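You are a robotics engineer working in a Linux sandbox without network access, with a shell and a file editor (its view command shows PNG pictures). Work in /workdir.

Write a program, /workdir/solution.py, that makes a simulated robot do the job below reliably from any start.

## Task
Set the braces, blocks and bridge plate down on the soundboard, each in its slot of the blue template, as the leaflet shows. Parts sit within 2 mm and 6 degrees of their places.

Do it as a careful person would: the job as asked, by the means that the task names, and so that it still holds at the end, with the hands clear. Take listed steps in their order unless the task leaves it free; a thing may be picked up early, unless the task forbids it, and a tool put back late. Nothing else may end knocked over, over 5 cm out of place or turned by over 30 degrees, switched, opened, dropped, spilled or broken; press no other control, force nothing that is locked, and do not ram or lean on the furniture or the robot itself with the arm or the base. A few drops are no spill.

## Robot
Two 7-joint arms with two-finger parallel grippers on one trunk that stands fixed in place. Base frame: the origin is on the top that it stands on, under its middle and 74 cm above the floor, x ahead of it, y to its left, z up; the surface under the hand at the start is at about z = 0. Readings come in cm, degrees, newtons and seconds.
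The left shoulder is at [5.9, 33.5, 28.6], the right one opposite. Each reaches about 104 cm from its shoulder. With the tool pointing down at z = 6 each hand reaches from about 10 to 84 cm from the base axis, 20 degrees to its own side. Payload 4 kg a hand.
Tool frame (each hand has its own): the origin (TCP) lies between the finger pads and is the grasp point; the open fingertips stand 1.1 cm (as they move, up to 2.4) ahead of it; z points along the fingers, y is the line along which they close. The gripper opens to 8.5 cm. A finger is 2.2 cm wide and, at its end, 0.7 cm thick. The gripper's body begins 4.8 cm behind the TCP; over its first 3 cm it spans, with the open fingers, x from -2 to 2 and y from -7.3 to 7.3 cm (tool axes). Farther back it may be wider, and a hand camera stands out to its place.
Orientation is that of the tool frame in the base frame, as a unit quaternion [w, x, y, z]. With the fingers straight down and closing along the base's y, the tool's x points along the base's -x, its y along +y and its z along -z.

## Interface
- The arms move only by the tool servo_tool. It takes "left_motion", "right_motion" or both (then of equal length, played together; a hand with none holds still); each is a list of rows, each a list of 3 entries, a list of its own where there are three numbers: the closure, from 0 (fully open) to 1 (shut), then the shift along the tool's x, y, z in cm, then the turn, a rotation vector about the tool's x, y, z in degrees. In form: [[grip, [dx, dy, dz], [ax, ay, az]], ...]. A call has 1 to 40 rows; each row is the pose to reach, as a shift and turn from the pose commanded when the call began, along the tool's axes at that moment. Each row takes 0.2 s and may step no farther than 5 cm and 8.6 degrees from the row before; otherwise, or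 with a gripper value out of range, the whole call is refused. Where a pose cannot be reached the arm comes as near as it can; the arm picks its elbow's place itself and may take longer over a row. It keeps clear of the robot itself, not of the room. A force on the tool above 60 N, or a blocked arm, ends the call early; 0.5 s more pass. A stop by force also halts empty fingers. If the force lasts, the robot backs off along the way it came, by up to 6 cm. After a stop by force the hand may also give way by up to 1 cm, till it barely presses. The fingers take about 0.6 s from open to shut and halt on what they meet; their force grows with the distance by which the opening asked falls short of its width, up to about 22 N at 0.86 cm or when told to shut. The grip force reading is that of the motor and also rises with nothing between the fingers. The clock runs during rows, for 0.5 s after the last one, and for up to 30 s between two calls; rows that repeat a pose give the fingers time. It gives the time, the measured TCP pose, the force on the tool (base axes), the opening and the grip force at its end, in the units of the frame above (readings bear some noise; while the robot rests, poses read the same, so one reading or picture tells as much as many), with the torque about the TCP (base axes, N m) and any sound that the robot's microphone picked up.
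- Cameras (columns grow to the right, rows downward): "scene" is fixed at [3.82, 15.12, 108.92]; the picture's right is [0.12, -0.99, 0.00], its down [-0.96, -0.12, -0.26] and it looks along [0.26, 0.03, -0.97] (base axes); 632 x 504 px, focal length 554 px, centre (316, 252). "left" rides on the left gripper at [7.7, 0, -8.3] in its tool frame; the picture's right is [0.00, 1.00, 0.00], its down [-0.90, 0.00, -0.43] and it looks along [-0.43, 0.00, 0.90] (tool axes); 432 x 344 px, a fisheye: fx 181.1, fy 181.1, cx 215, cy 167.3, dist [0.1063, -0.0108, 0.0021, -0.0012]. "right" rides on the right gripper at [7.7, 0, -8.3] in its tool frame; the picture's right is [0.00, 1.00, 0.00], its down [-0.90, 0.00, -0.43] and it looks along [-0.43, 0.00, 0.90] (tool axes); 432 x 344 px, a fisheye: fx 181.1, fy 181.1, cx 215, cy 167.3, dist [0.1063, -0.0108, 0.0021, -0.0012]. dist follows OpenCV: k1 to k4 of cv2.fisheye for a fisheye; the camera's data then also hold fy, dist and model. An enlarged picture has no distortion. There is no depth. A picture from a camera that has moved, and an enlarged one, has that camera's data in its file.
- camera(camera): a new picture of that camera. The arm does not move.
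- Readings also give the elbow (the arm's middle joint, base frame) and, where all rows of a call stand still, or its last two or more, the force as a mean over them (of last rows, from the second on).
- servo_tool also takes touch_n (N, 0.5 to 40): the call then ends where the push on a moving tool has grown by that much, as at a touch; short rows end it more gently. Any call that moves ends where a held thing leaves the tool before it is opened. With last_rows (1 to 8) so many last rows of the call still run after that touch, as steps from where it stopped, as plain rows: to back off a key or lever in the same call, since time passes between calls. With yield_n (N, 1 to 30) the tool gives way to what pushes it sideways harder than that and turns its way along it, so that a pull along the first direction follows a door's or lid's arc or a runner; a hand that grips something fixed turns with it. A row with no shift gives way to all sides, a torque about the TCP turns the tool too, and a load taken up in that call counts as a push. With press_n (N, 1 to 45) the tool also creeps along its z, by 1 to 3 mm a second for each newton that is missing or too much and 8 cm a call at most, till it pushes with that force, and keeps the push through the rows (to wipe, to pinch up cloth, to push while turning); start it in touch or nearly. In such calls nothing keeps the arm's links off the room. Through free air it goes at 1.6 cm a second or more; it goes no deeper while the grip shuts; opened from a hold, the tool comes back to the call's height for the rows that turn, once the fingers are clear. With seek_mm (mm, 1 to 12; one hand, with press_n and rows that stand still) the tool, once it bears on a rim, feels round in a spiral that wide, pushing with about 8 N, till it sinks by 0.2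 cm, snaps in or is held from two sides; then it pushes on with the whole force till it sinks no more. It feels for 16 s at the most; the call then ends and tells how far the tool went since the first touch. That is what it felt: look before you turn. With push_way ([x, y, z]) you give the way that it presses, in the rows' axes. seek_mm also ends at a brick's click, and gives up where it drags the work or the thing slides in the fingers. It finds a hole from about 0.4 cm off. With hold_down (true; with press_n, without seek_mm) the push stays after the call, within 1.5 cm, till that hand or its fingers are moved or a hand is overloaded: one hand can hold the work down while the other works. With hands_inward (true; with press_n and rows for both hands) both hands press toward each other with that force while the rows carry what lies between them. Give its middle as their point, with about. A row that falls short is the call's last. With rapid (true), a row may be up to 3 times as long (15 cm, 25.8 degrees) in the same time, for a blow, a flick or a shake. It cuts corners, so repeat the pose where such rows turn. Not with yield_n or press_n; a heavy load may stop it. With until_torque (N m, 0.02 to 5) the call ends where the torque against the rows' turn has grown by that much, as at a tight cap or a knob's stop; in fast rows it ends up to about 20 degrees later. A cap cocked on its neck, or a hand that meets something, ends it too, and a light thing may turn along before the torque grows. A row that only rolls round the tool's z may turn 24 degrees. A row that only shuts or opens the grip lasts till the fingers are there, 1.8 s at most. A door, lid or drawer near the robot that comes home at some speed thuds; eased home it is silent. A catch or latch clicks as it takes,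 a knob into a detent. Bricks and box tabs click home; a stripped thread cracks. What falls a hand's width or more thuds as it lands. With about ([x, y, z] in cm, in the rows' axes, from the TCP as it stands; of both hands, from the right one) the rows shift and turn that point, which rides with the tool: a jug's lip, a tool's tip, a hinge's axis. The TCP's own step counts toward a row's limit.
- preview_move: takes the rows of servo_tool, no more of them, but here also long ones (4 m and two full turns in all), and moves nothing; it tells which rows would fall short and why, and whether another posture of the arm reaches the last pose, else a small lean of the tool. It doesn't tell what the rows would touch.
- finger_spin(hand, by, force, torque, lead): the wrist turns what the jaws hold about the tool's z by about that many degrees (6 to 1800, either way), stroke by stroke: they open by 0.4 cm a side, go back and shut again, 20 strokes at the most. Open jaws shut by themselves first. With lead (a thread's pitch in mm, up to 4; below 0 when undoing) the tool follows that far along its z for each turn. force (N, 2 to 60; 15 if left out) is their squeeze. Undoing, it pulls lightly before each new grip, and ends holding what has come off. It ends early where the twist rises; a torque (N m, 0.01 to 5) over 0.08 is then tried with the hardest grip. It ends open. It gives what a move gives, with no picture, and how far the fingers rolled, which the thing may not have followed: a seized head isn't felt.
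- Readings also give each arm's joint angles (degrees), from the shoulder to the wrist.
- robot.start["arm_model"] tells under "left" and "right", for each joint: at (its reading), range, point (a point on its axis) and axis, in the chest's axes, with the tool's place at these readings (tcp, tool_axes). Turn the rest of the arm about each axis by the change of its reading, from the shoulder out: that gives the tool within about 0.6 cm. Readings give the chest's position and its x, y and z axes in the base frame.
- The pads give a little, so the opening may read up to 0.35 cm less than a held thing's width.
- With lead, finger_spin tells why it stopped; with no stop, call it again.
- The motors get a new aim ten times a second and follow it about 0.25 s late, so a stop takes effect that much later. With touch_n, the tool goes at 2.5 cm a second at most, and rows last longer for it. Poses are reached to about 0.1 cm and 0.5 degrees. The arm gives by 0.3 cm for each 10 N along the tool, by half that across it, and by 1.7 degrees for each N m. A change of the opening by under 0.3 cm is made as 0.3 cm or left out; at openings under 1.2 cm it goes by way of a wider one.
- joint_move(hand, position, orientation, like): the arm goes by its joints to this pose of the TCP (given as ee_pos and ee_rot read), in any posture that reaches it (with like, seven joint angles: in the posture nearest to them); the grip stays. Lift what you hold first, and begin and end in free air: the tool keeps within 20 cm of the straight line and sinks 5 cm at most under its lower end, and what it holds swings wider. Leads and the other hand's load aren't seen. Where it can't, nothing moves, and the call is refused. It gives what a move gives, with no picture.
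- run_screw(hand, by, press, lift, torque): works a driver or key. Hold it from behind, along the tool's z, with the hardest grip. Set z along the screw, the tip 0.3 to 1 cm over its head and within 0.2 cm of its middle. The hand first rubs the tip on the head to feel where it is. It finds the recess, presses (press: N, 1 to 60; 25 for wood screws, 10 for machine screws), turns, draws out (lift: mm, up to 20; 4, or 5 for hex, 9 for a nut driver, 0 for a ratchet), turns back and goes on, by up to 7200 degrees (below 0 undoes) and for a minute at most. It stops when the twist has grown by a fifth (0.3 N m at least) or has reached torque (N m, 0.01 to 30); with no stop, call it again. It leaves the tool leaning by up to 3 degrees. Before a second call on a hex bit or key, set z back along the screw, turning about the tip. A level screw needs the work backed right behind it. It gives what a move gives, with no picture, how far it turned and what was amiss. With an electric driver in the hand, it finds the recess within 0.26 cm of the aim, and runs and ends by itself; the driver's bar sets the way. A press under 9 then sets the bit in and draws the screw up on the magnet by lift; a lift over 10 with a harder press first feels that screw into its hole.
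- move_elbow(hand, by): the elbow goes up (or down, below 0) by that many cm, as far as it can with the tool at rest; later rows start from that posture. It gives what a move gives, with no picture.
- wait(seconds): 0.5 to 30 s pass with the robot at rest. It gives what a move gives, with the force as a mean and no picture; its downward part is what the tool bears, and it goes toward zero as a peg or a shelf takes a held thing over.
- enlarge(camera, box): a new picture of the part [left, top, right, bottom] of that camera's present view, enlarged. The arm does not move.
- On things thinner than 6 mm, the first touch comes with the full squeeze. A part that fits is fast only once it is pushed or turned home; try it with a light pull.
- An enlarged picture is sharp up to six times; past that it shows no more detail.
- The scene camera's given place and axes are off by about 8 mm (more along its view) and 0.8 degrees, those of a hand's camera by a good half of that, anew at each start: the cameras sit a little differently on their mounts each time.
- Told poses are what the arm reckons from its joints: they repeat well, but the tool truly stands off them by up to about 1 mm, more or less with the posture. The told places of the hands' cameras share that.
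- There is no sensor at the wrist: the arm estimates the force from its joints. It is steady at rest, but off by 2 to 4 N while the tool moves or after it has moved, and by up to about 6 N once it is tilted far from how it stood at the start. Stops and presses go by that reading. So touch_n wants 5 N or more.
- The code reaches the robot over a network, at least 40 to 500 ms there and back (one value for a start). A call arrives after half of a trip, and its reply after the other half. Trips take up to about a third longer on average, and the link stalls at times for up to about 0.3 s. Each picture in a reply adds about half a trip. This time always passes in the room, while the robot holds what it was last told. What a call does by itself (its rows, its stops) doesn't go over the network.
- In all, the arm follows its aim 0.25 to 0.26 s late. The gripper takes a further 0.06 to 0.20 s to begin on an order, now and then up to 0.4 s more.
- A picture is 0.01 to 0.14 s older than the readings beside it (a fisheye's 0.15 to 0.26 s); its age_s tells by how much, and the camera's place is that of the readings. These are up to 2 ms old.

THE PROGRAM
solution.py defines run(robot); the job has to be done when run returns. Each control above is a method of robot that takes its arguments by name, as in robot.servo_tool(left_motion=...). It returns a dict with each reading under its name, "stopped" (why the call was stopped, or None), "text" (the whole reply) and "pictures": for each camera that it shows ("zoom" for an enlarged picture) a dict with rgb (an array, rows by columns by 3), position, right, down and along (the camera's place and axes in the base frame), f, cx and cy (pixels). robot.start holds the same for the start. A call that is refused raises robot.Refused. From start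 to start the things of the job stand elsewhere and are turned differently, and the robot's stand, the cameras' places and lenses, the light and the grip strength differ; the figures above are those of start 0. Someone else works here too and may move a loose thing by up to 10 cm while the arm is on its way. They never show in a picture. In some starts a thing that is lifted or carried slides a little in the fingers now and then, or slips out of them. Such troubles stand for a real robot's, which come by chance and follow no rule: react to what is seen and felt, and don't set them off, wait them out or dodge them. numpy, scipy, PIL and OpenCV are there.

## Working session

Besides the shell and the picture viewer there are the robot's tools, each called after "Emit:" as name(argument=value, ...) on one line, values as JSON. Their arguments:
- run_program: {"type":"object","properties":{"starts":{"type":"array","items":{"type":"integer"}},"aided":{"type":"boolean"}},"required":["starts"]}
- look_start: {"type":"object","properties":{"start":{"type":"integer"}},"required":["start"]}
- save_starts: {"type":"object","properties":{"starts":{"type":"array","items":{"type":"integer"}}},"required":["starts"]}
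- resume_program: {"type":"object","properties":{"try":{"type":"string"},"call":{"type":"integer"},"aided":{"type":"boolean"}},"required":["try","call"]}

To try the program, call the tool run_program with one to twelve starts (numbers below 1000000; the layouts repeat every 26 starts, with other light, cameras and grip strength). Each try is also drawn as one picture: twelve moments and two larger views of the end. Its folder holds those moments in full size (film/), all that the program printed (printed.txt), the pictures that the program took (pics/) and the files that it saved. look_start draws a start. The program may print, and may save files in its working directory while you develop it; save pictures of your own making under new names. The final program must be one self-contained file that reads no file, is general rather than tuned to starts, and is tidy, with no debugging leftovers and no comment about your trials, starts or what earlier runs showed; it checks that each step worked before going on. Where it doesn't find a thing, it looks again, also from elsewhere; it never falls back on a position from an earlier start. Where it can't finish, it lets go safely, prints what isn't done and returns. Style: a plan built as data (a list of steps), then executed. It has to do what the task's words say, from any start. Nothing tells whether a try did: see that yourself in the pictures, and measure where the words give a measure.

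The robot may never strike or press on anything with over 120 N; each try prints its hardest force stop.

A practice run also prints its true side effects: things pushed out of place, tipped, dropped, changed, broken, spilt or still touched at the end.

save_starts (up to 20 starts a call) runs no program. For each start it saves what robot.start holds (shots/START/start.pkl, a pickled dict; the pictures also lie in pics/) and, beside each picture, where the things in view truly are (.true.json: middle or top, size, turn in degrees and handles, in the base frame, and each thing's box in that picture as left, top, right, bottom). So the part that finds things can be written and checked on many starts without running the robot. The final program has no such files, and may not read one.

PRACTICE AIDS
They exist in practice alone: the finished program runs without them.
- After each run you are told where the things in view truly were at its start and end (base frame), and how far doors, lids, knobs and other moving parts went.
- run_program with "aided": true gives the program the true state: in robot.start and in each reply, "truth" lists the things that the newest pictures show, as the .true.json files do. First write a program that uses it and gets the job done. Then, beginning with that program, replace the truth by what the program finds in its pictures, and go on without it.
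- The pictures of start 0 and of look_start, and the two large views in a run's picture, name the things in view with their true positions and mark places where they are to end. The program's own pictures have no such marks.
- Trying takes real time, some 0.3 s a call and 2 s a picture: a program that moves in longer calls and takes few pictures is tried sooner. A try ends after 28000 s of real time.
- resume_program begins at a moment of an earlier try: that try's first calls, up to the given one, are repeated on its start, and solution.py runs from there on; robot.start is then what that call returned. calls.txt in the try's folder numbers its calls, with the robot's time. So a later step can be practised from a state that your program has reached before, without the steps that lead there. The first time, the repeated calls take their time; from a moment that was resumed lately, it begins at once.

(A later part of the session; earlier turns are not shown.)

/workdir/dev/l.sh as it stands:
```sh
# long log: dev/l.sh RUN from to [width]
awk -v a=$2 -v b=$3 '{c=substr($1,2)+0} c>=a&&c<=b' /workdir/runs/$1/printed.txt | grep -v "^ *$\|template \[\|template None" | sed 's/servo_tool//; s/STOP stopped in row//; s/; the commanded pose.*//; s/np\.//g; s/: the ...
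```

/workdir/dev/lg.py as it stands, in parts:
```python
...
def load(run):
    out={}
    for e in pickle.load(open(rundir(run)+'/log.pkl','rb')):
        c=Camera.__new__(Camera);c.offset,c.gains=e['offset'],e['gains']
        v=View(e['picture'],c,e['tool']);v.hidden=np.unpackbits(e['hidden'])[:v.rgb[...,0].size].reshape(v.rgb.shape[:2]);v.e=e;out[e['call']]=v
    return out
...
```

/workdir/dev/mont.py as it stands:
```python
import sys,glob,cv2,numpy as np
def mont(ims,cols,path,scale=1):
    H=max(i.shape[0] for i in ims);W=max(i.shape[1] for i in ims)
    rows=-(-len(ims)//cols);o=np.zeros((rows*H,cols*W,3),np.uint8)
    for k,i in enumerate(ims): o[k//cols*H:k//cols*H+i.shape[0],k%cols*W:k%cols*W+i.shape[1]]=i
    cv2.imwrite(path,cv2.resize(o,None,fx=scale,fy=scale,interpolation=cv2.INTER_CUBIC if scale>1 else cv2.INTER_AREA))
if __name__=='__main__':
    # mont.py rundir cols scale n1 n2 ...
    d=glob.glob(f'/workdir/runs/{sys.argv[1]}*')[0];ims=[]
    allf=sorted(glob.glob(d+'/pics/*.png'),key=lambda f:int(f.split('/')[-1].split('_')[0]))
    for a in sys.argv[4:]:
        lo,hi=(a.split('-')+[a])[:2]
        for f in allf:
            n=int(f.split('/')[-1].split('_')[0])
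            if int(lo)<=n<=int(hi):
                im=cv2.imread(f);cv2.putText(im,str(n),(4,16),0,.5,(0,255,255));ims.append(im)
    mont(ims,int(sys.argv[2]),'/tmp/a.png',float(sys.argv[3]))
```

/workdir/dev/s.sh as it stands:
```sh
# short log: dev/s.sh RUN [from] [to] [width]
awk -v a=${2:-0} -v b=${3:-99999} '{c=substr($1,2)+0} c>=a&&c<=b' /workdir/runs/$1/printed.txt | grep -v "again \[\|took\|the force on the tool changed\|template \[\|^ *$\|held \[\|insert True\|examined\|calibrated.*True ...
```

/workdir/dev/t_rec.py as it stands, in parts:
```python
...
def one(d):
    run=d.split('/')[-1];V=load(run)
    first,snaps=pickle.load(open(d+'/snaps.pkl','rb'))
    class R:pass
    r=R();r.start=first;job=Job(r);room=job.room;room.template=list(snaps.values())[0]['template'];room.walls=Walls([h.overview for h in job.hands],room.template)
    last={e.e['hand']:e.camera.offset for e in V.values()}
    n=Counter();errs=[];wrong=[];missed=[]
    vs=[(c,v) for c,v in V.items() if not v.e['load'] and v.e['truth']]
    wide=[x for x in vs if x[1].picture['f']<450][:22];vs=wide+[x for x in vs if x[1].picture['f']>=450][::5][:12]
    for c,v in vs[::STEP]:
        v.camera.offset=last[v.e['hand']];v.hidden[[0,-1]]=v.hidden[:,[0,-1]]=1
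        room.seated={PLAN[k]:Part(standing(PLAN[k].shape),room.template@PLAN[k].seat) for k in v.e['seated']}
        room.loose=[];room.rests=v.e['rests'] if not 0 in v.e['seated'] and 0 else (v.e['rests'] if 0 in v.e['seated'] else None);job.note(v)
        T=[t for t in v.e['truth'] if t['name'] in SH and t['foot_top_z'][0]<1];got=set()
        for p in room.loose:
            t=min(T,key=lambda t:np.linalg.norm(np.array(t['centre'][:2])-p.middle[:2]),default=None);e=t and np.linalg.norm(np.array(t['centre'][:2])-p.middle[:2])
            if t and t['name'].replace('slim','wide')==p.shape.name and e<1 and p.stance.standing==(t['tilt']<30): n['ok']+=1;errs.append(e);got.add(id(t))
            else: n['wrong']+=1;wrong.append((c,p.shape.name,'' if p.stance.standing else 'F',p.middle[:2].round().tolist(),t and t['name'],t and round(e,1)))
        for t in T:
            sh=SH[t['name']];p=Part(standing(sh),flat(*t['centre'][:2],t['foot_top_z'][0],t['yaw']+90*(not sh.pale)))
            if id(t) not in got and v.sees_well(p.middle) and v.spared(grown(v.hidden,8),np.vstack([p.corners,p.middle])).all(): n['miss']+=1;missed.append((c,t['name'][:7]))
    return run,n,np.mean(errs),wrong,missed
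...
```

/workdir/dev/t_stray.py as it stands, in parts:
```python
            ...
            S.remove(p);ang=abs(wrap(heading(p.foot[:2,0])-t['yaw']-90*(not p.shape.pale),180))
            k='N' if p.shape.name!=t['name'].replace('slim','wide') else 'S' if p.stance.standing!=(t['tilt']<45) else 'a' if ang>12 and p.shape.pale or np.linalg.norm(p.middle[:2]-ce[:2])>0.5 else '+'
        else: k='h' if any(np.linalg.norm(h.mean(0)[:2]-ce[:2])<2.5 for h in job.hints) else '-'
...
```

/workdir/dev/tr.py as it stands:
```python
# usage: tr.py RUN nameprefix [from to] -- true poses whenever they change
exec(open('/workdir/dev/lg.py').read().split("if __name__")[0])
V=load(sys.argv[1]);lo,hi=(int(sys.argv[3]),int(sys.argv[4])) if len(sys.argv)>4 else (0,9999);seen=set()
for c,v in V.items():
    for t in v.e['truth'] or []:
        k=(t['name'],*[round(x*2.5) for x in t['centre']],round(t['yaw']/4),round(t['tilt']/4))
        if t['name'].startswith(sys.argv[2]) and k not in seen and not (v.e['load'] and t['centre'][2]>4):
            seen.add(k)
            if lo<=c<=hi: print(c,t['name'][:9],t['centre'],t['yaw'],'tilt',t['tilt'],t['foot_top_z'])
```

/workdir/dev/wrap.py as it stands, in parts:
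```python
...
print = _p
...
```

```bash
cd /workdir; sed -i "s/t\['name'\].replace('slim','wide')==p.shape.name/t['name'].replace('slim','wide')==p.shape.name.replace('slim','wide')/" dev/t_rec.py; sed -i "s/p.shape.name!=t\['name'\].replace('slim','wide')/p.shape.name.replace('slim','wide')!=t['name'].replace('slim','wide')/" dev/t_stray.py; V=1 RUNS="016 017 025 026" timeout 500 python3 dev/t_rec.py | cut -c1-330 | grep "wrong"
```

```text
016_start3 {'ok': 85, 'wrong': 1, 'miss': 5} 0.14 [(67, 'short brace', 'F', [56.0, 37.0], 'short brace', np.float64(0.2))] 
017_start7 {'ok': 49, 'miss': 1, 'wrong': 2} 0.10 [(175, 'short brace', '', [45.0, -4.0], 'transverse bar', np.float64(23.5)), (178, 'short brace', '', [45.0, -4.0], 'transverse bar', np.float64(23.2))] 
026_start10 {'ok': 71, 'miss': 1, 'wrong': 1} 0.14 [(38, 'slim cross brace', 'F', [40.0, 27.0], 'wide cross brace', np.float64(0.5))] 
026_start16 {'ok': 60, 'wrong': 5, 'miss': 1} 0.15 [(104, 'short brace', 'F', [35.0, -18.0], 'short brace', np.float64(28.2)), (108, 'short brace', 'F', [35.0, -18.0], 'short brace', np.float64(28.0)), (111, 'short brace', 'F', [35.0, -18.0], 'short brace', np.float64(28.1)), (207, 'short brace', 'F', [35.0, -18.0], 'short brace
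{'ok': 1278, 'miss': 43, 'wrong': 9}
```

Emit:
run_program(starts=[17,19,21,22], aided=true)

```text
start 17: the program ran to its end; ended at 3440 s after 1889 calls; force stops 0; side effects: none; picture: runs/034_start17/film.png
truly, at the start (base frame, cm): wide cross brace middle [38.2, 37.1, 0.8], turned 1.0 degrees; slim cross brace middle [37.2, 32.7, 0.8], turned -5.0 degrees; transverse bar middle [43.6, 27.2, 0.9], turned -2.0 degrees; long tone bar middle [42.1, 24.1, 0.7], turned 2.0 degrees; short tone bar middle [27.1, 47.0, 0.7], turned -12.0 degrees; short brace middle [5.7, 24.9, 0.7], turned -135.0 degrees; short brace middle [20.6, 39.9, 0.7], turned 70.0 degrees; short brace middle [25.2, 27.1, 0.7], turned 146.0 degrees; short brace middle [55.7, 29.8, 0.7], turned -77.0 degrees; short brace middle [29.5, 22.5, 0.7], turned 78.0 degrees; short brace middle [27.1, 40.1, 0.7], turned -12.0 degrees; neck block middle [9.8, 42.3, 2.5], turned -94.0 degrees; tail block middle [43.5, 20.0, 2.5], turned 68.0 degrees; bridge plate middle [39.7, 42.3, 1.1], turned -90.0 degrees; leaflet middle [62.5, 3.5, 13.3], turned -92.0 degrees; plate rest middle [39.7, 42.3, 0.4], turned -90.0 degrees
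truly, at the end (base frame, cm): wide cross brace middle [34.1, 0.4, 2.2], turned -45.0 degrees; slim cross brace middle [37.3, 0.4, 2.2], turned -135.0 degrees; transverse bar middle [43.6, 27.2, 0.9], turned -2.0 degrees; long tone bar middle [42.1, 25.5, 0.3], turned 8.0 degrees; short tone bar middle [27.1, 47.0, 0.7], turned -12.0 degrees; short brace middle [31.5, -9.2, 2.1], turned -90.0 degrees; short brace middle [29.7, 0.9, 2.1], turned 45.0 degrees; short brace middle [27.1, 3.5, 2.1], turned 45.0 degrees; short brace middle [41.7, 0.8, 2.1], turned -45.0 degrees; short brace middle [39.9, -9.3, 2.1], turned 90.0 degrees; short brace middle [44.4, 3.6, 2.1], turned -45.0 degrees; neck block middle [9.8, 42.3, 2.5], turned -94.0 degrees; tail block middle [56.0, 36.2, 2.5], turned -90.0 degrees; bridge plate middle [35.8, 4.7, 2.0], turned -89.0 degrees; leaflet middle [64.1, -43.2, 13.3], turned -90.0 degrees; base plate middle [43.9, -31.4, 2.2], turned -90.0 degrees

start 19: the program ran to its end; ended at 2792 s after 1569 calls; force stops 0; side effects: none; picture: runs/034_start19/film.png
truly, at the start (base frame, cm): wide cross brace middle [36.8, 26.6, 0.8], turned -1.0 degrees; slim cross brace middle [39.4, 22.6, 0.8], turned 3.0 degrees; transverse bar middle [43.9, 19.3, 0.9], turned 0.0 degrees; long tone bar middle [44.3, 15.2, 0.7], turned -2.0 degrees; short tone bar middle [27.7, 35.7, 0.7], turned -26.0 degrees; short brace middle [21.8, 22.6, 0.7], turned -57.0 degrees; short brace middle [26.6, 17.6, 0.7], turned -17.0 degrees; short brace middle [53.0, 37.3, 0.7], turned -134.0 degrees; short brace middle [40.2, 38.2, 0.7], turned -66.0 degrees; short brace middle [17.4, 8.0, 0.7], turned 53.0 degrees; short brace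 middle [40.1, 8.6, 0.7], turned -167.0 degrees; neck block middle [22.6, 30.2, 2.5], turned 91.0 degrees; tail block middle [15.9, 28.9, 2.5], turned 0.0 degrees; bridge plate middle [43.0, 32.3, 1.1], turned -78.0 degrees; plate rest middle [43.0, 32.3, 0.4], turned -78.0 degrees; leaflet middle [63.1, -1.6, 13.3], turned -90.0 degrees
truly, at the end (base frame, cm): wide cross brace middle [36.8, 26.6, 0.8], turned -1.0 degrees; slim cross brace middle [39.4, 22.6, 0.8], turned 3.0 degrees; transverse bar middle [43.9, 19.3, 0.9], turned 0.0 degrees; long tone bar middle [44.3, 15.2, 0.7], turned -2.0 degrees; short tone bar middle [27.7, 35.7, 0.7], turned -26.0 degrees; short brace middle [36.1, 9.7, 0.7], turned 130.0 degrees; short brace middle [39.9, -19.3, 2.1], turned -90.0 degrees; short brace middle [31.5, -19.3, 2.1], turned -90.0 degrees; short brace middle [29.0, 11.9, 0.7], turned -150.0 degrees; short brace middle [16.9, -9.1, 0.7], turned 0.0 degrees; short brace middle [39.3, 8.8, 0.3], turned 171.0 degrees; neck block middle [22.6, 30.2, 2.5], turned 91.0 degrees; tail block middle [15.9, 28.9, 2.5], turned 0.0 degrees; bridge plate middle [35.8, -5.8, 1.7], turned -90.0 degrees

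start 21: the program ran to its end; ended at 1714 s after 937 calls; force stops 0; side effects: none; picture: runs/034_start21/film.png
truly, at the start (base frame, cm): wide cross brace middle [40.9, 36.9, 0.8], turned 3.0 degrees; slim cross brace middle [38.8, 31.9, 0.8], turned -1.0 degrees; transverse bar middle [44.2, 27.9, 0.9], turned -4.0 degrees; long tone bar middle [34.8, 51.2, 0.7], turned 11.0 degrees; short tone bar middle [57.2, 44.7, 0.7], turned 170.0 degrees; short brace middle [17.7, 25.2, 0.7], turned -71.0 degrees; short brace middle [21.0, 36.9, 0.7], turned -17.0 degrees; short brace middle [15.4, 14.2, 0.7], turned 158.0 degrees; short brace middle [38.0, 22.0, 0.7], turned 60.0 degrees; short brace middle [22.1, 30.6, 0.7], turned 155.0 degrees; short brace middle [15.9, 30.8, 0.7], turned -144.0 degrees; neck block middle [31.7, 24.0, 2.5], turned -22.0 degrees; tail block middle [24.8, 45.4, 2.5], turned 12.0 degrees; bridge plate middle [38.6, 42.8, 1.1], turned -93.0 degrees; leaflet middle [63.9, 12.6, 13.3], turned -91.0 degrees; plate rest middle [38.6, 42.8, 0.4], turned -93.0 degrees
truly, at the end (base frame, cm): wide cross brace middle [40.9, 36.9, 0.8], turned 3.0 degrees; slim cross brace middle [38.8, 31.9, 0.8], turned -1.0 degrees; transverse bar middle [44.2, 27.9, 0.9], turned -4.0 degrees; long tone bar middle [34.8, 51.2, 0.7], turned 11.0 degrees; short tone bar middle [57.2, 44.7, 0.7], turned 170.0 degrees; short brace middle [36.1, 7.0, 2.2], turned -94.0 degrees; short brace middle [21.0, 36.9, 0.7], turned -17.0 degrees; short brace middle [17.0, 0.0, 0.7], turned 60.0 degrees; short brace middle [37.9, 21.0, 0.7], turned 0.0 degrees; short brace middle [22.1, 30.6, 0.7], turned 155.0 degrees; short brace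 middle [15.9, 30.8, 0.7], turned -144.0 degrees; neck block middle [31.7, 24.0, 2.5], turned -22.0 degrees; tail block middle [24.8, 45.4, 2.5], turned 12.0 degrees; bridge plate middle [35.7, 4.2, 1.7], turned -90.0 degrees

start 22: the program ran to its end; ended at 3156 s after 1793 calls; force stops 0; side effects: none; picture: runs/034_start22/film.png
truly, at the start (base frame, cm): wide cross brace middle [31.6, 26.0, 0.8], turned 0.0 degrees; slim cross brace middle [33.8, 9.4, 0.8], turned -179.0 degrees; transverse bar middle [33.7, 22.2, 0.9], turned -2.0 degrees; long tone bar middle [46.5, 17.8, 0.7], turned 9.0 degrees; short tone bar middle [23.4, 18.2, 0.7], turned -13.0 degrees; short brace middle [30.6, 30.2, 0.7], turned 166.0 degrees; short brace middle [17.4, 4.5, 0.7], turned -178.0 degrees; short brace middle [40.9, 36.1, 0.7], turned 112.0 degrees; short brace middle [31.1, 34.3, 0.7], turned -33.0 degrees; short brace middle [16.3, 22.7, 0.7], turned 57.0 degrees; short brace middle [41.6, 12.5, 0.7], turned -10.0 degrees; neck block middle [47.0, 37.6, 2.5], turned 167.0 degrees; tail block middle [17.0, 39.9, 2.5], turned -1.0 degrees; bridge plate middle [47.9, 30.7, 1.1], turned -97.0 degrees; leaflet middle [64.7, 2.7, 13.3], turned -90.0 degrees
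truly, at the end (base frame, cm): wide cross brace middle [34.0, -9.6, 2.2], turned -45.0 degrees; slim cross brace middle [32.6, 13.0, 2.1], turned 100.0 degrees; transverse bar middle [33.7, 22.2, 0.9], turned -2.0 degrees; long tone bar middle [46.5, 17.8, 0.7], turned 9.0 degrees; short tone bar middle [23.4, 18.2, 0.7], turned -13.0 degrees; short brace middle [41.7, -9.2, 2.1], turned 135.0 degrees; short brace middle [39.9, -19.3, 2.1], turned -90.0 degrees; short brace middle [44.4, -6.5, 2.1], turned 136.0 degrees; short brace middle [29.7, -9.2, 2.1], turned -135.0 degrees; short brace middle [31.5, -19.3, 2.1], turned 90.0 degrees; short brace middle [27.1, -6.4, 2.1], turned 45.0 degrees; neck block middle [47.0, 37.6, 2.5], turned 167.0 degrees; tail block middle [17.0, 39.9, 2.5], turned -1.0 degrees; bridge plate middle [35.7, -5.8, 1.7], turned -90.0 degrees
```

```bash
cd /workdir; grep -c CRASH runs/034*/printed.txt; grep -h felt runs/034*/printed.txt | awk '{printf "%s ", $4}'; echo; sh dev/s.sh 034_start21 0 9999 110 | grep -v "overview\|seated\|felt\|REFUSED" | head -120
```

```text
runs/034_start17/printed.txt:1
runs/034_start19/printed.txt:1
runs/034_start21/printed.txt:0
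runs/034_start22/printed.txt:1
-0.05 0.36 -0.08 0.03 -0.19 -0.04 -0.03 -0.02 -0.04 -0.06 -0.05 -0.09 
[78 79s]      {}  3 (left hand): the held thing left the tool
[78 79s] Trouble: the bridge plate slipped out of the fingers.
[82 82s]    discovered bridge plate [35.58  7.26  1.85] -2.2 0.79
[102 97s] set down bridge plate [17.  3.  0.] 90.0
[103 99s]     joint_move {'hand': 'left'} STOP stopped (left hand): the held thing left the tool
[103 99s] Trouble: the bridge plate slipped out of the fingers.
[106 101s]    discovered bridge plate [26.64  3.73  1.85] 46.6 0.76
[126 115s] set down bridge plate [17.  3.  0.] 90.0
[127 116s] BENCH DROP bridge plate [19.37  2.85  9.49]
[129 117s] Trouble: the bridge plate slipped out of the fingers.
[132 120s]    discovered bridge plate [16.11  2.61  0.  ] 77.9 0.86
[192 161s] BENCH DROP short brace [43.1   7.14 10.31]
[194 162s] Trouble: the short brace slipped out of the fingers.
[208 175s]    discovered short brace FALLEN2 [37.88  8.09  1.85] 77.3 0.68
[212 179s] Trouble: the short brace is not where it was.
[230 188s] set down short brace [38. 21.  0.] 0.0
[254 206s]     joint_move {'hand': 'left'} STOP stopped (left hand): the held thing left the tool
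[254 206s] Trouble: the short brace slipped out of the fingers.
[263 214s]    discovered short brace [28.23  0.97  1.85] -143.4 0.87
[279 226s] set down short brace [17.  0.  0.] 60.0
[305 247s]     joint_move {'hand': 'right'} STOP stopped (right hand): the held thing left the tool
[305 247s] Trouble: the short brace slipped out of the fingers.
[381 319s] stir [39.2   0.69  1.  ] False
[387 326s] rub right [41.11  9.34  5.18] [3. 0. 0.]
[395 336s] stir [36.55  6.25  2.35] True
[410 353s] rub right [31.3   7.55  5.18] [-2.6  1.5  0. ]
[417 361s] stir [36.55  6.25  2.35] True
[432 375s] rub right [40.35  8.9   5.18] [2.6 1.5 0. ]
[439 384s] stir [36.55  6.25  2.35] True
[459 409s] rub left [40.84  8.91  5.18] [2.6 1.5 0. ]
[466 417s] stir [36.55  6.25  2.35] True
[935 958s] Not done: short brace, short brace, short brace, short brace, short brace, short brace, wide cross 
[935 958s] end
```

```bash
cd /workdir; python3 dev/tr.py 034_start21 short 280 500 | tail -8; sh dev/l.sh 034_start21 305 390 100 | grep -v "template\|again\|STEP" | head -40; python3 dev/lg.py 034_start21 4 0.75 311-345
```

```text
292 short bra [17.0, 0.0, 0.7] 60.0 tilt 0 [0.0, 1.3]
308 short bra [36.1, 7.0, 2.2] -94.0 tilt 91 [1.8, 2.6]
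[305 247s]     joint_move {'hand': 'right'} STOP stopped (right hand): the held thing left the tool
[305 247s]    near [39.2   0.69 10.09]
[305 247s] Trouble: the short brace slipped out of the fingers.
[315 256s]    examined [39.2   0.69] 12 [3.4]
[320 260s]    examined [36.23  6.69] 12 [3.4]
[323 263s]    examined [39.2   0.69] 12 [3.4]
[328 267s]    examined [36.23  6.69] 12 [3.4]
[333 272s]    examined [ 39.16 -23.81] 12 [3.4]
[336 274s]    examined [44.66  7.73] 12 [3.4]
[341 279s]    examined [ 46.52 -24.13] 12 [3.4]
[346 284s]    examined [ 29.8  -23.76] 12 [3.4]
[349 287s]    examined [ 44.62 -10.27] 12 [3.4]
[354 292s]    examined [ 24.53 -25.36] 12 [3.4]
[357 295s]    examined [26.66  7.77] 12 [3.4]
[363 301s]    examined [ 44.3  -29.53] 12 [3.4]
[368 306s]    examined [ 35.32 -29.88] 12 [3.4]
[371 309s]    examined [ 26.62 -10.23] 12 [3.4]
[376 314s]    examined [ 29.24 -30.35] 12 [3.4]
[381 319s]    examined [ 23.61 -31.17] 12 [3.4]
[381 319s]    examined [39.2   0.69] 12 [3.4]
[381 319s] stir [39.2   0.69  1.  ] False
[387 324s]    examined [36.55  6.25] 12 [3.4]
[387 326s] rub right [41.11  9.34  5.18] [3. 0. 0.]
```

View /tmp/a.png

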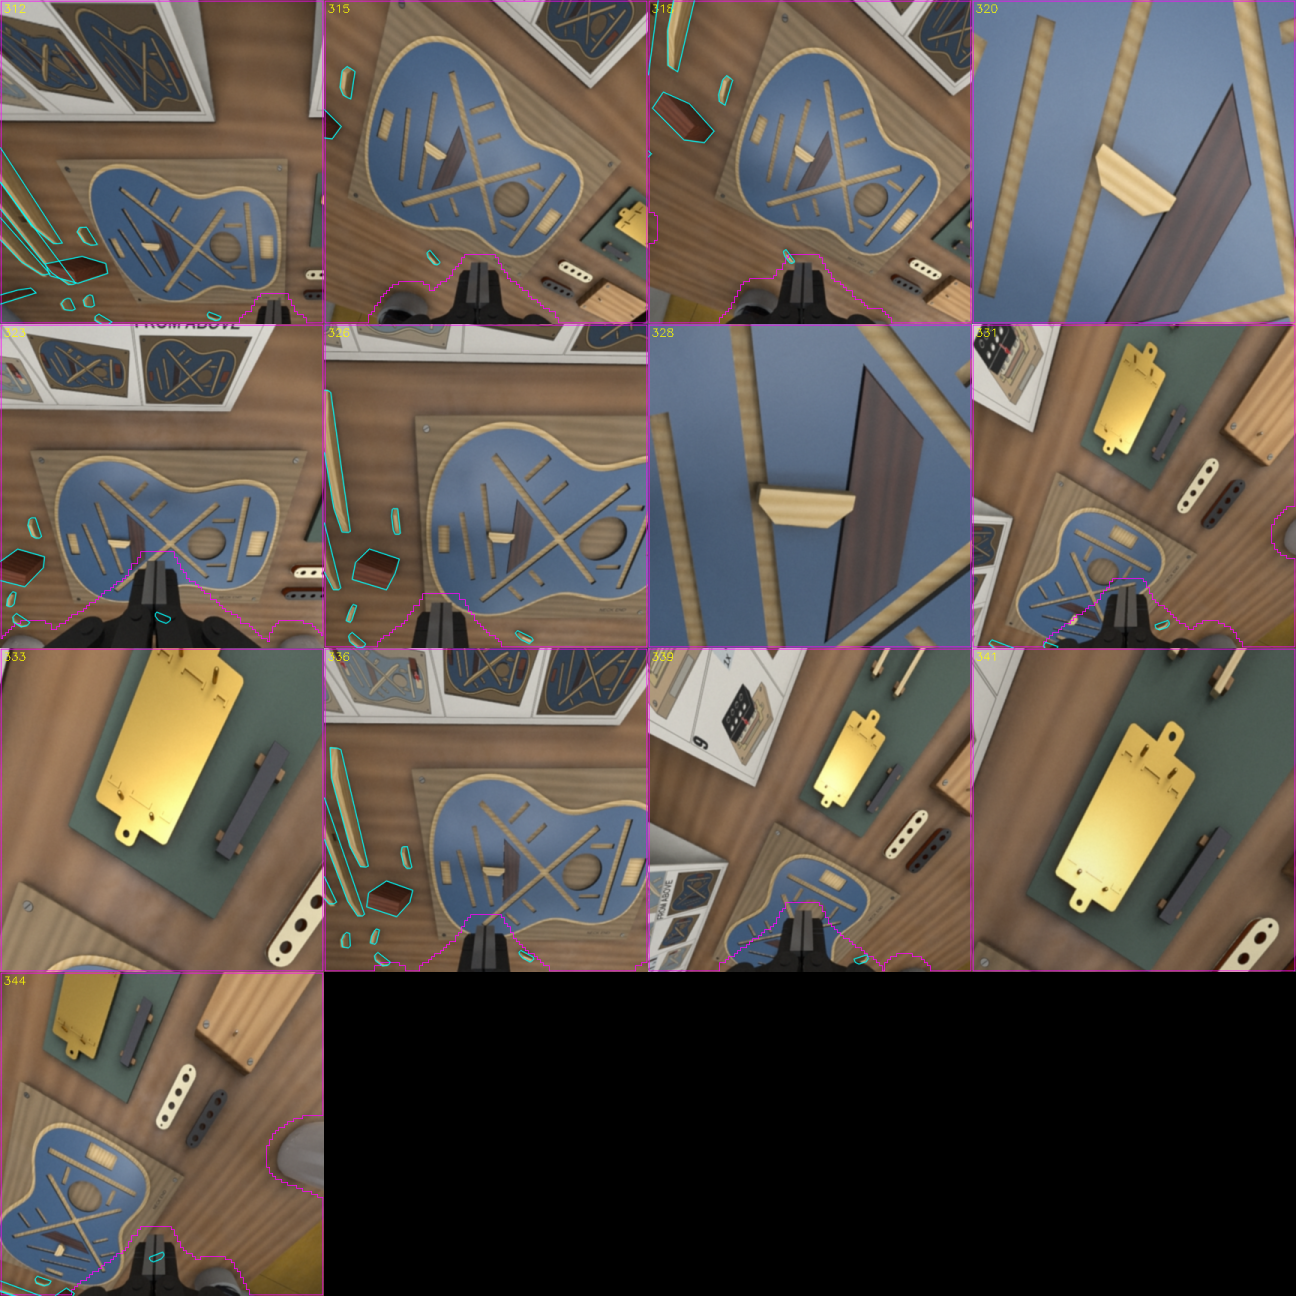

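```bash
cd /workdir; sh dev/s.sh 034_start19 0 9999 110 | grep -v "overview\|seated\|felt\|REFUSED\|^ *[A-Z~^a-z]" | head -150
```

```text
[94 94s] BENCH DROP short brace [29.58 -9.07 10.55]
[96 95s] Trouble: the short brace slipped out of the fingers.
[107 106s]    discovered short brace [ 30.74 -10.14   1.85] 73.1 0.92
[122 118s] set down short brace [17. -9.  0.] 0.0
[155 152s]      SEEK: it sank and bears again, or is held from two sides; the comm
[179 172s] BENCH DROP short brace [31.74  5.62 10.47]
[181 174s] Trouble: the short brace slipped out of the fingers.
[193 187s]    discovered short brace [35.97  9.85  0.  ] 130.1 0.87
[193 187s]    discovered short brace [40.06  8.78  0.  ] 14.2 0.83
[197 193s] Trouble: there is no room for the fingers at the short brace.
[215 207s]     joint_move {'hand': 'left'} STOP stopped (left hand): the held thing left the tool
[215 207s] Trouble: the short brace slipped out of the fingers.
[265 254s] Trouble: the short brace is not where it was.
[269 257s]    discovered short brace [46.16  6.21  1.2 ] 100.9 0.88
[272 260s] facing short brace [39.88  8.52  0.  ] 14.1 
[288 270s] set down short brace [29. 12.  0.] 30.0
[299 281s] Trouble: there is no room for the fingers at the short brace.
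[316 298s]      {}  3 (left hand): the held thing left the tool
[316 298s] Trouble: the short brace slipped out of the fingers.
[386 356s] stir [41.26 10.39  1.  ] False
[392 363s] rub left [36.21  6.18  5.18] [-3.  0.  0.]
[399 371s] stir [42.35  5.16  2.35] True
[420 387s] stir [42.35  5.16  2.35] False
[437 408s] rub left [34.17  1.69  5.18] [-3.  0.  0.]
[444 416s] stir [36.15  2.13  2.35] True
[453 422s] stir [36.15  2.13  2.35] False
[490 457s] stir [33.26 23.93  0.8 ] False
[528 491s] stir [56.68 19.14  0.8 ] False
[543 505s] stir [37.41  7.39  2.35] False
[575 539s] stir [60.14 25.04  0.8 ] False
[582 547s] stir [63.41 20.62  0.8 ] False
[635 597s] stir [69.82 20.36  0.8 ] False
[644 607s] stir [65.81 29.65  0.8 ] False
[735 697s] stir [71.75 26.6   0.8 ] False
[759 727s] stir [ 6.   -2.98  0.8 ] False
[873 836s] stir [ 58.46 -28.56   0.8 ] False
[902 864s] stir [ 47.35 -34.35   0.8 ] False
[902 865s] stir [ 36.28 -34.57   0.8 ] False
[902 865s] stir [ 29.5 -33.8   0.8] False
[920 886s] stir [ 24.19 -33.95   0.8 ] False
[920 886s] stir [ 42.75 -37.43   0.8 ] False
[925 890s] stir [-7.6  12.59  0.8 ] False
[931 896s] stir [ 64.13 -32.92   0.8 ] False
[931 900s] stir [ 48.19 -40.92   0.8 ] False
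[931 900s] stir [ 29.94 -40.28   0.8 ] False
[931 901s] stir [ 24.61 -38.99   0.8 ] False
[931 902s] stir [ 43.42 -43.27   0.8 ] False
[934 907s] stir [ 36.83 -43.71   0.8 ] False
[934 907s] stir [-13.15   5.05   0.8 ] False
[934 909s] stir [-11.57  28.25   0.8 ] False
[966 942s] stir [-13.86  17.78   0.8 ] False
[966 942s] stir [-13.14  -6.21   0.8 ] False
[966 943s] stir [ -6.74 -20.46   0.8 ] False
[966 943s] stir [-11.51 -11.68   0.8 ] False
[966 944s] stir [ 48.22 -46.98   0.8 ] False
[966 945s] stir [-11.43  34.48   0.8 ] False
[966 945s] stir [ 28.94 -46.57   0.8 ] False
[966 946s] stir [-16.22  22.26   0.8 ] False
[976 957s] stir [ 22.97 -46.11   0.8 ] False
[976 957s] stir [ 34.72 -50.18   0.8 ] False
[976 958s] stir [ 42.43 -50.62   0.8 ] False
[976 958s] stir [-20.17  17.99   0.8 ] False
[980 965s] stir [ 47.39 -53.54   0.8 ] False
[980 966s] stir [-13.63 -22.98   0.8 ] False
[980 966s] stir [-10.34 -28.08   0.8 ] False
[980 966s] stir [-18.64 -13.19   0.8 ] False
[980 967s] stir [ 25.58 -52.97   0.8 ] False
[980 968s] stir [ 53.14 -54.86   0.8 ] False
[980 969s] stir [ 32.34 -57.6    0.8 ] False
[983 974s] stir [ 39.73 -59.85   0.8 ] False
[983 975s] stir [ 25.78 -59.05   0.8 ] False
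[983 975s] stir [ -9.98 -39.16   0.8 ] False
[983 975s] stir [-14.94 -35.51   0.8 ] False
[983 976s] stir [ -8.94 -44.27   0.8 ] False
[983 977s] stir [ -9.73 -50.07   0.8 ] False
[983 977s] stir [-11.07 -55.37   0.8 ] False
[1053 1039s] rub left [39.39  7.66  4.53] [1.5 2.6 0. ]
[1060 1046s] stir [40.88  7.14  2.35] True
[1075 1058s] stir [40.88  7.14  2.35] False
[1105 1087s] rub left [35.97  4.3   5.18] [3. 0. 0.]
[1112 1094s] stir [35.19  4.34  2.35] True
[1129 1107s] stir [35.19  4.34  2.35] False
[1141 1120s] rub left [32.46 -2.05  5.18] [-2.6 -1.5  0. ]
[1147 1126s] stir [37.62 -0.98  2.35] True
[1156 1133s] stir [37.62 -0.98  2.35] False
[1199 1169s] stir [34.98 23.22  0.8 ] False
[1218 1186s] stir [56.68 19.14  0.8 ] False
[1278 1238s] stir [30.56 27.77  0.8 ] False
[1325 1278s] stir [59.35 24.    0.8 ] False
[1329 1281s] stir [62.02 19.77  0.8 ] False
[1385 1335s] stir [25.38 30.52  0.8 ] False
[1453 1408s] stir [67.76 23.16  0.8 ] False
[1499 1476s] stir [65.77 29.65  0.8 ] False
[1534 1539s] stir [11.63 -4.62  0.8 ] False
[1534 1547s] stir [73.91 19.35  0.8 ] False
[1550 1573s] stir [71.75 26.6   0.8 ] False
[1565 1599s] stir [6.49 3.02 0.8 ] False
[1565 1607s] Trouble: the left arm has no free way to its rest.
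[1565 1636s] Trouble: the left arm has no free way to its rest.
[1565 1673s] Trouble: the left arm has no free way to its rest.
[1565 1709s] Trouble: the left arm has no free way to its rest.
[1565 1737s] Trouble: the left arm has no free way to its rest.
[1565 1764s] Trouble: the left arm has no free way to its rest.
[1565 1793s] Trouble: the left arm has no free way to its rest.
[1565 1821s] Trouble: the left arm has no free way to its rest.
[1565 1854s] Trouble: the left arm has no free way to its rest.
[1565 1878s] Trouble: the left arm has no free way to its rest.
[1565 1900s] CRASH on.py", line 1139, in route
[1565 1901s] end
```

```bash
cd /workdir; python3 dev/tr.py 034_start19 short 150 500 | tail -12; python3 dev/lg.py 034_start19 4 0.75 193 197 221-245 322-335; python3 - <<'EOF'
import pickle
A=pickle.load(open('/workdir/runs/034_start19/ang.pkl','rb'))
for a in A[-8:]: print(a[0],a[1],a[4],a[2]['left_joint angles'],a[2]['right_joint angles'])
EOF
```

```text
160 short bra [39.9, -19.3, 2.1] -90.0 tilt 0 [1.5, 2.8]
185 short bra [36.1, 9.7, 0.7] 130.0 tilt 180 [0.0, 1.3]
218 short bra [46.3, 6.3, 1.9] -79.0 tilt 0 [1.2, 2.5]
255 short bra [31.5, -19.3, 2.1] -90.0 tilt 0 [1.5, 2.8]
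299 short bra [29.0, 11.9, 0.7] -150.0 tilt 0 [0.0, 1.3]
321 short bra [39.3, 8.8, 0.3] 171.0 tilt 90 [0.0, 0.6]
1558 joint_move left [-41.9, -31.1, -7.7, 70.0, -14.5, 98.5, 20.6] [-0.2, -20.0, 0.0, 74.9, -0.2, 90.1, 0.1]
1559 joint_move left [-81.7, -40.6, -20.1, 64.8, -25.2, 104.5, 38.6] [-0.2, -20.0, 0.0, 74.9, -0.2, 90.1, 0.1]
1560 joint_move left [-100.4, -42.6, 25.1, 42.4, 17.2, 96.2, 93.0] [-0.2, -20.0, 0.0, 74.9, -0.2, 90.1, 0.1]
1561 joint_move left [-123.9, -28.4, 27.9, 87.4, 25.4, 75.3, 85.9] [-0.2, -20.0, 0.0, 74.9, -0.2, 90.1, 0.1]
1562 joint_move left [-150.6, -13.1, 33.0, 132.3, 28.9, 53.0, 82.0] [-0.2, -20.0, 0.0, 74.9, -0.2, 90.1, 0.1]
1563 joint_move left [-146.9, 3.1, 32.4, 124.2, 22.5, 55.6, 76.1] [-0.2, -20.0, 0.0, 74.9, -0.2, 90.1, 0.1]
1564 wait None [-146.9, 2.9, 32.4, 124.3, 22.5, 55.5, 76.2] [-0.2, -20.0, 0.0, 74.9, -0.2, 90.1, 0.1]
1565 enlarge None None None
```

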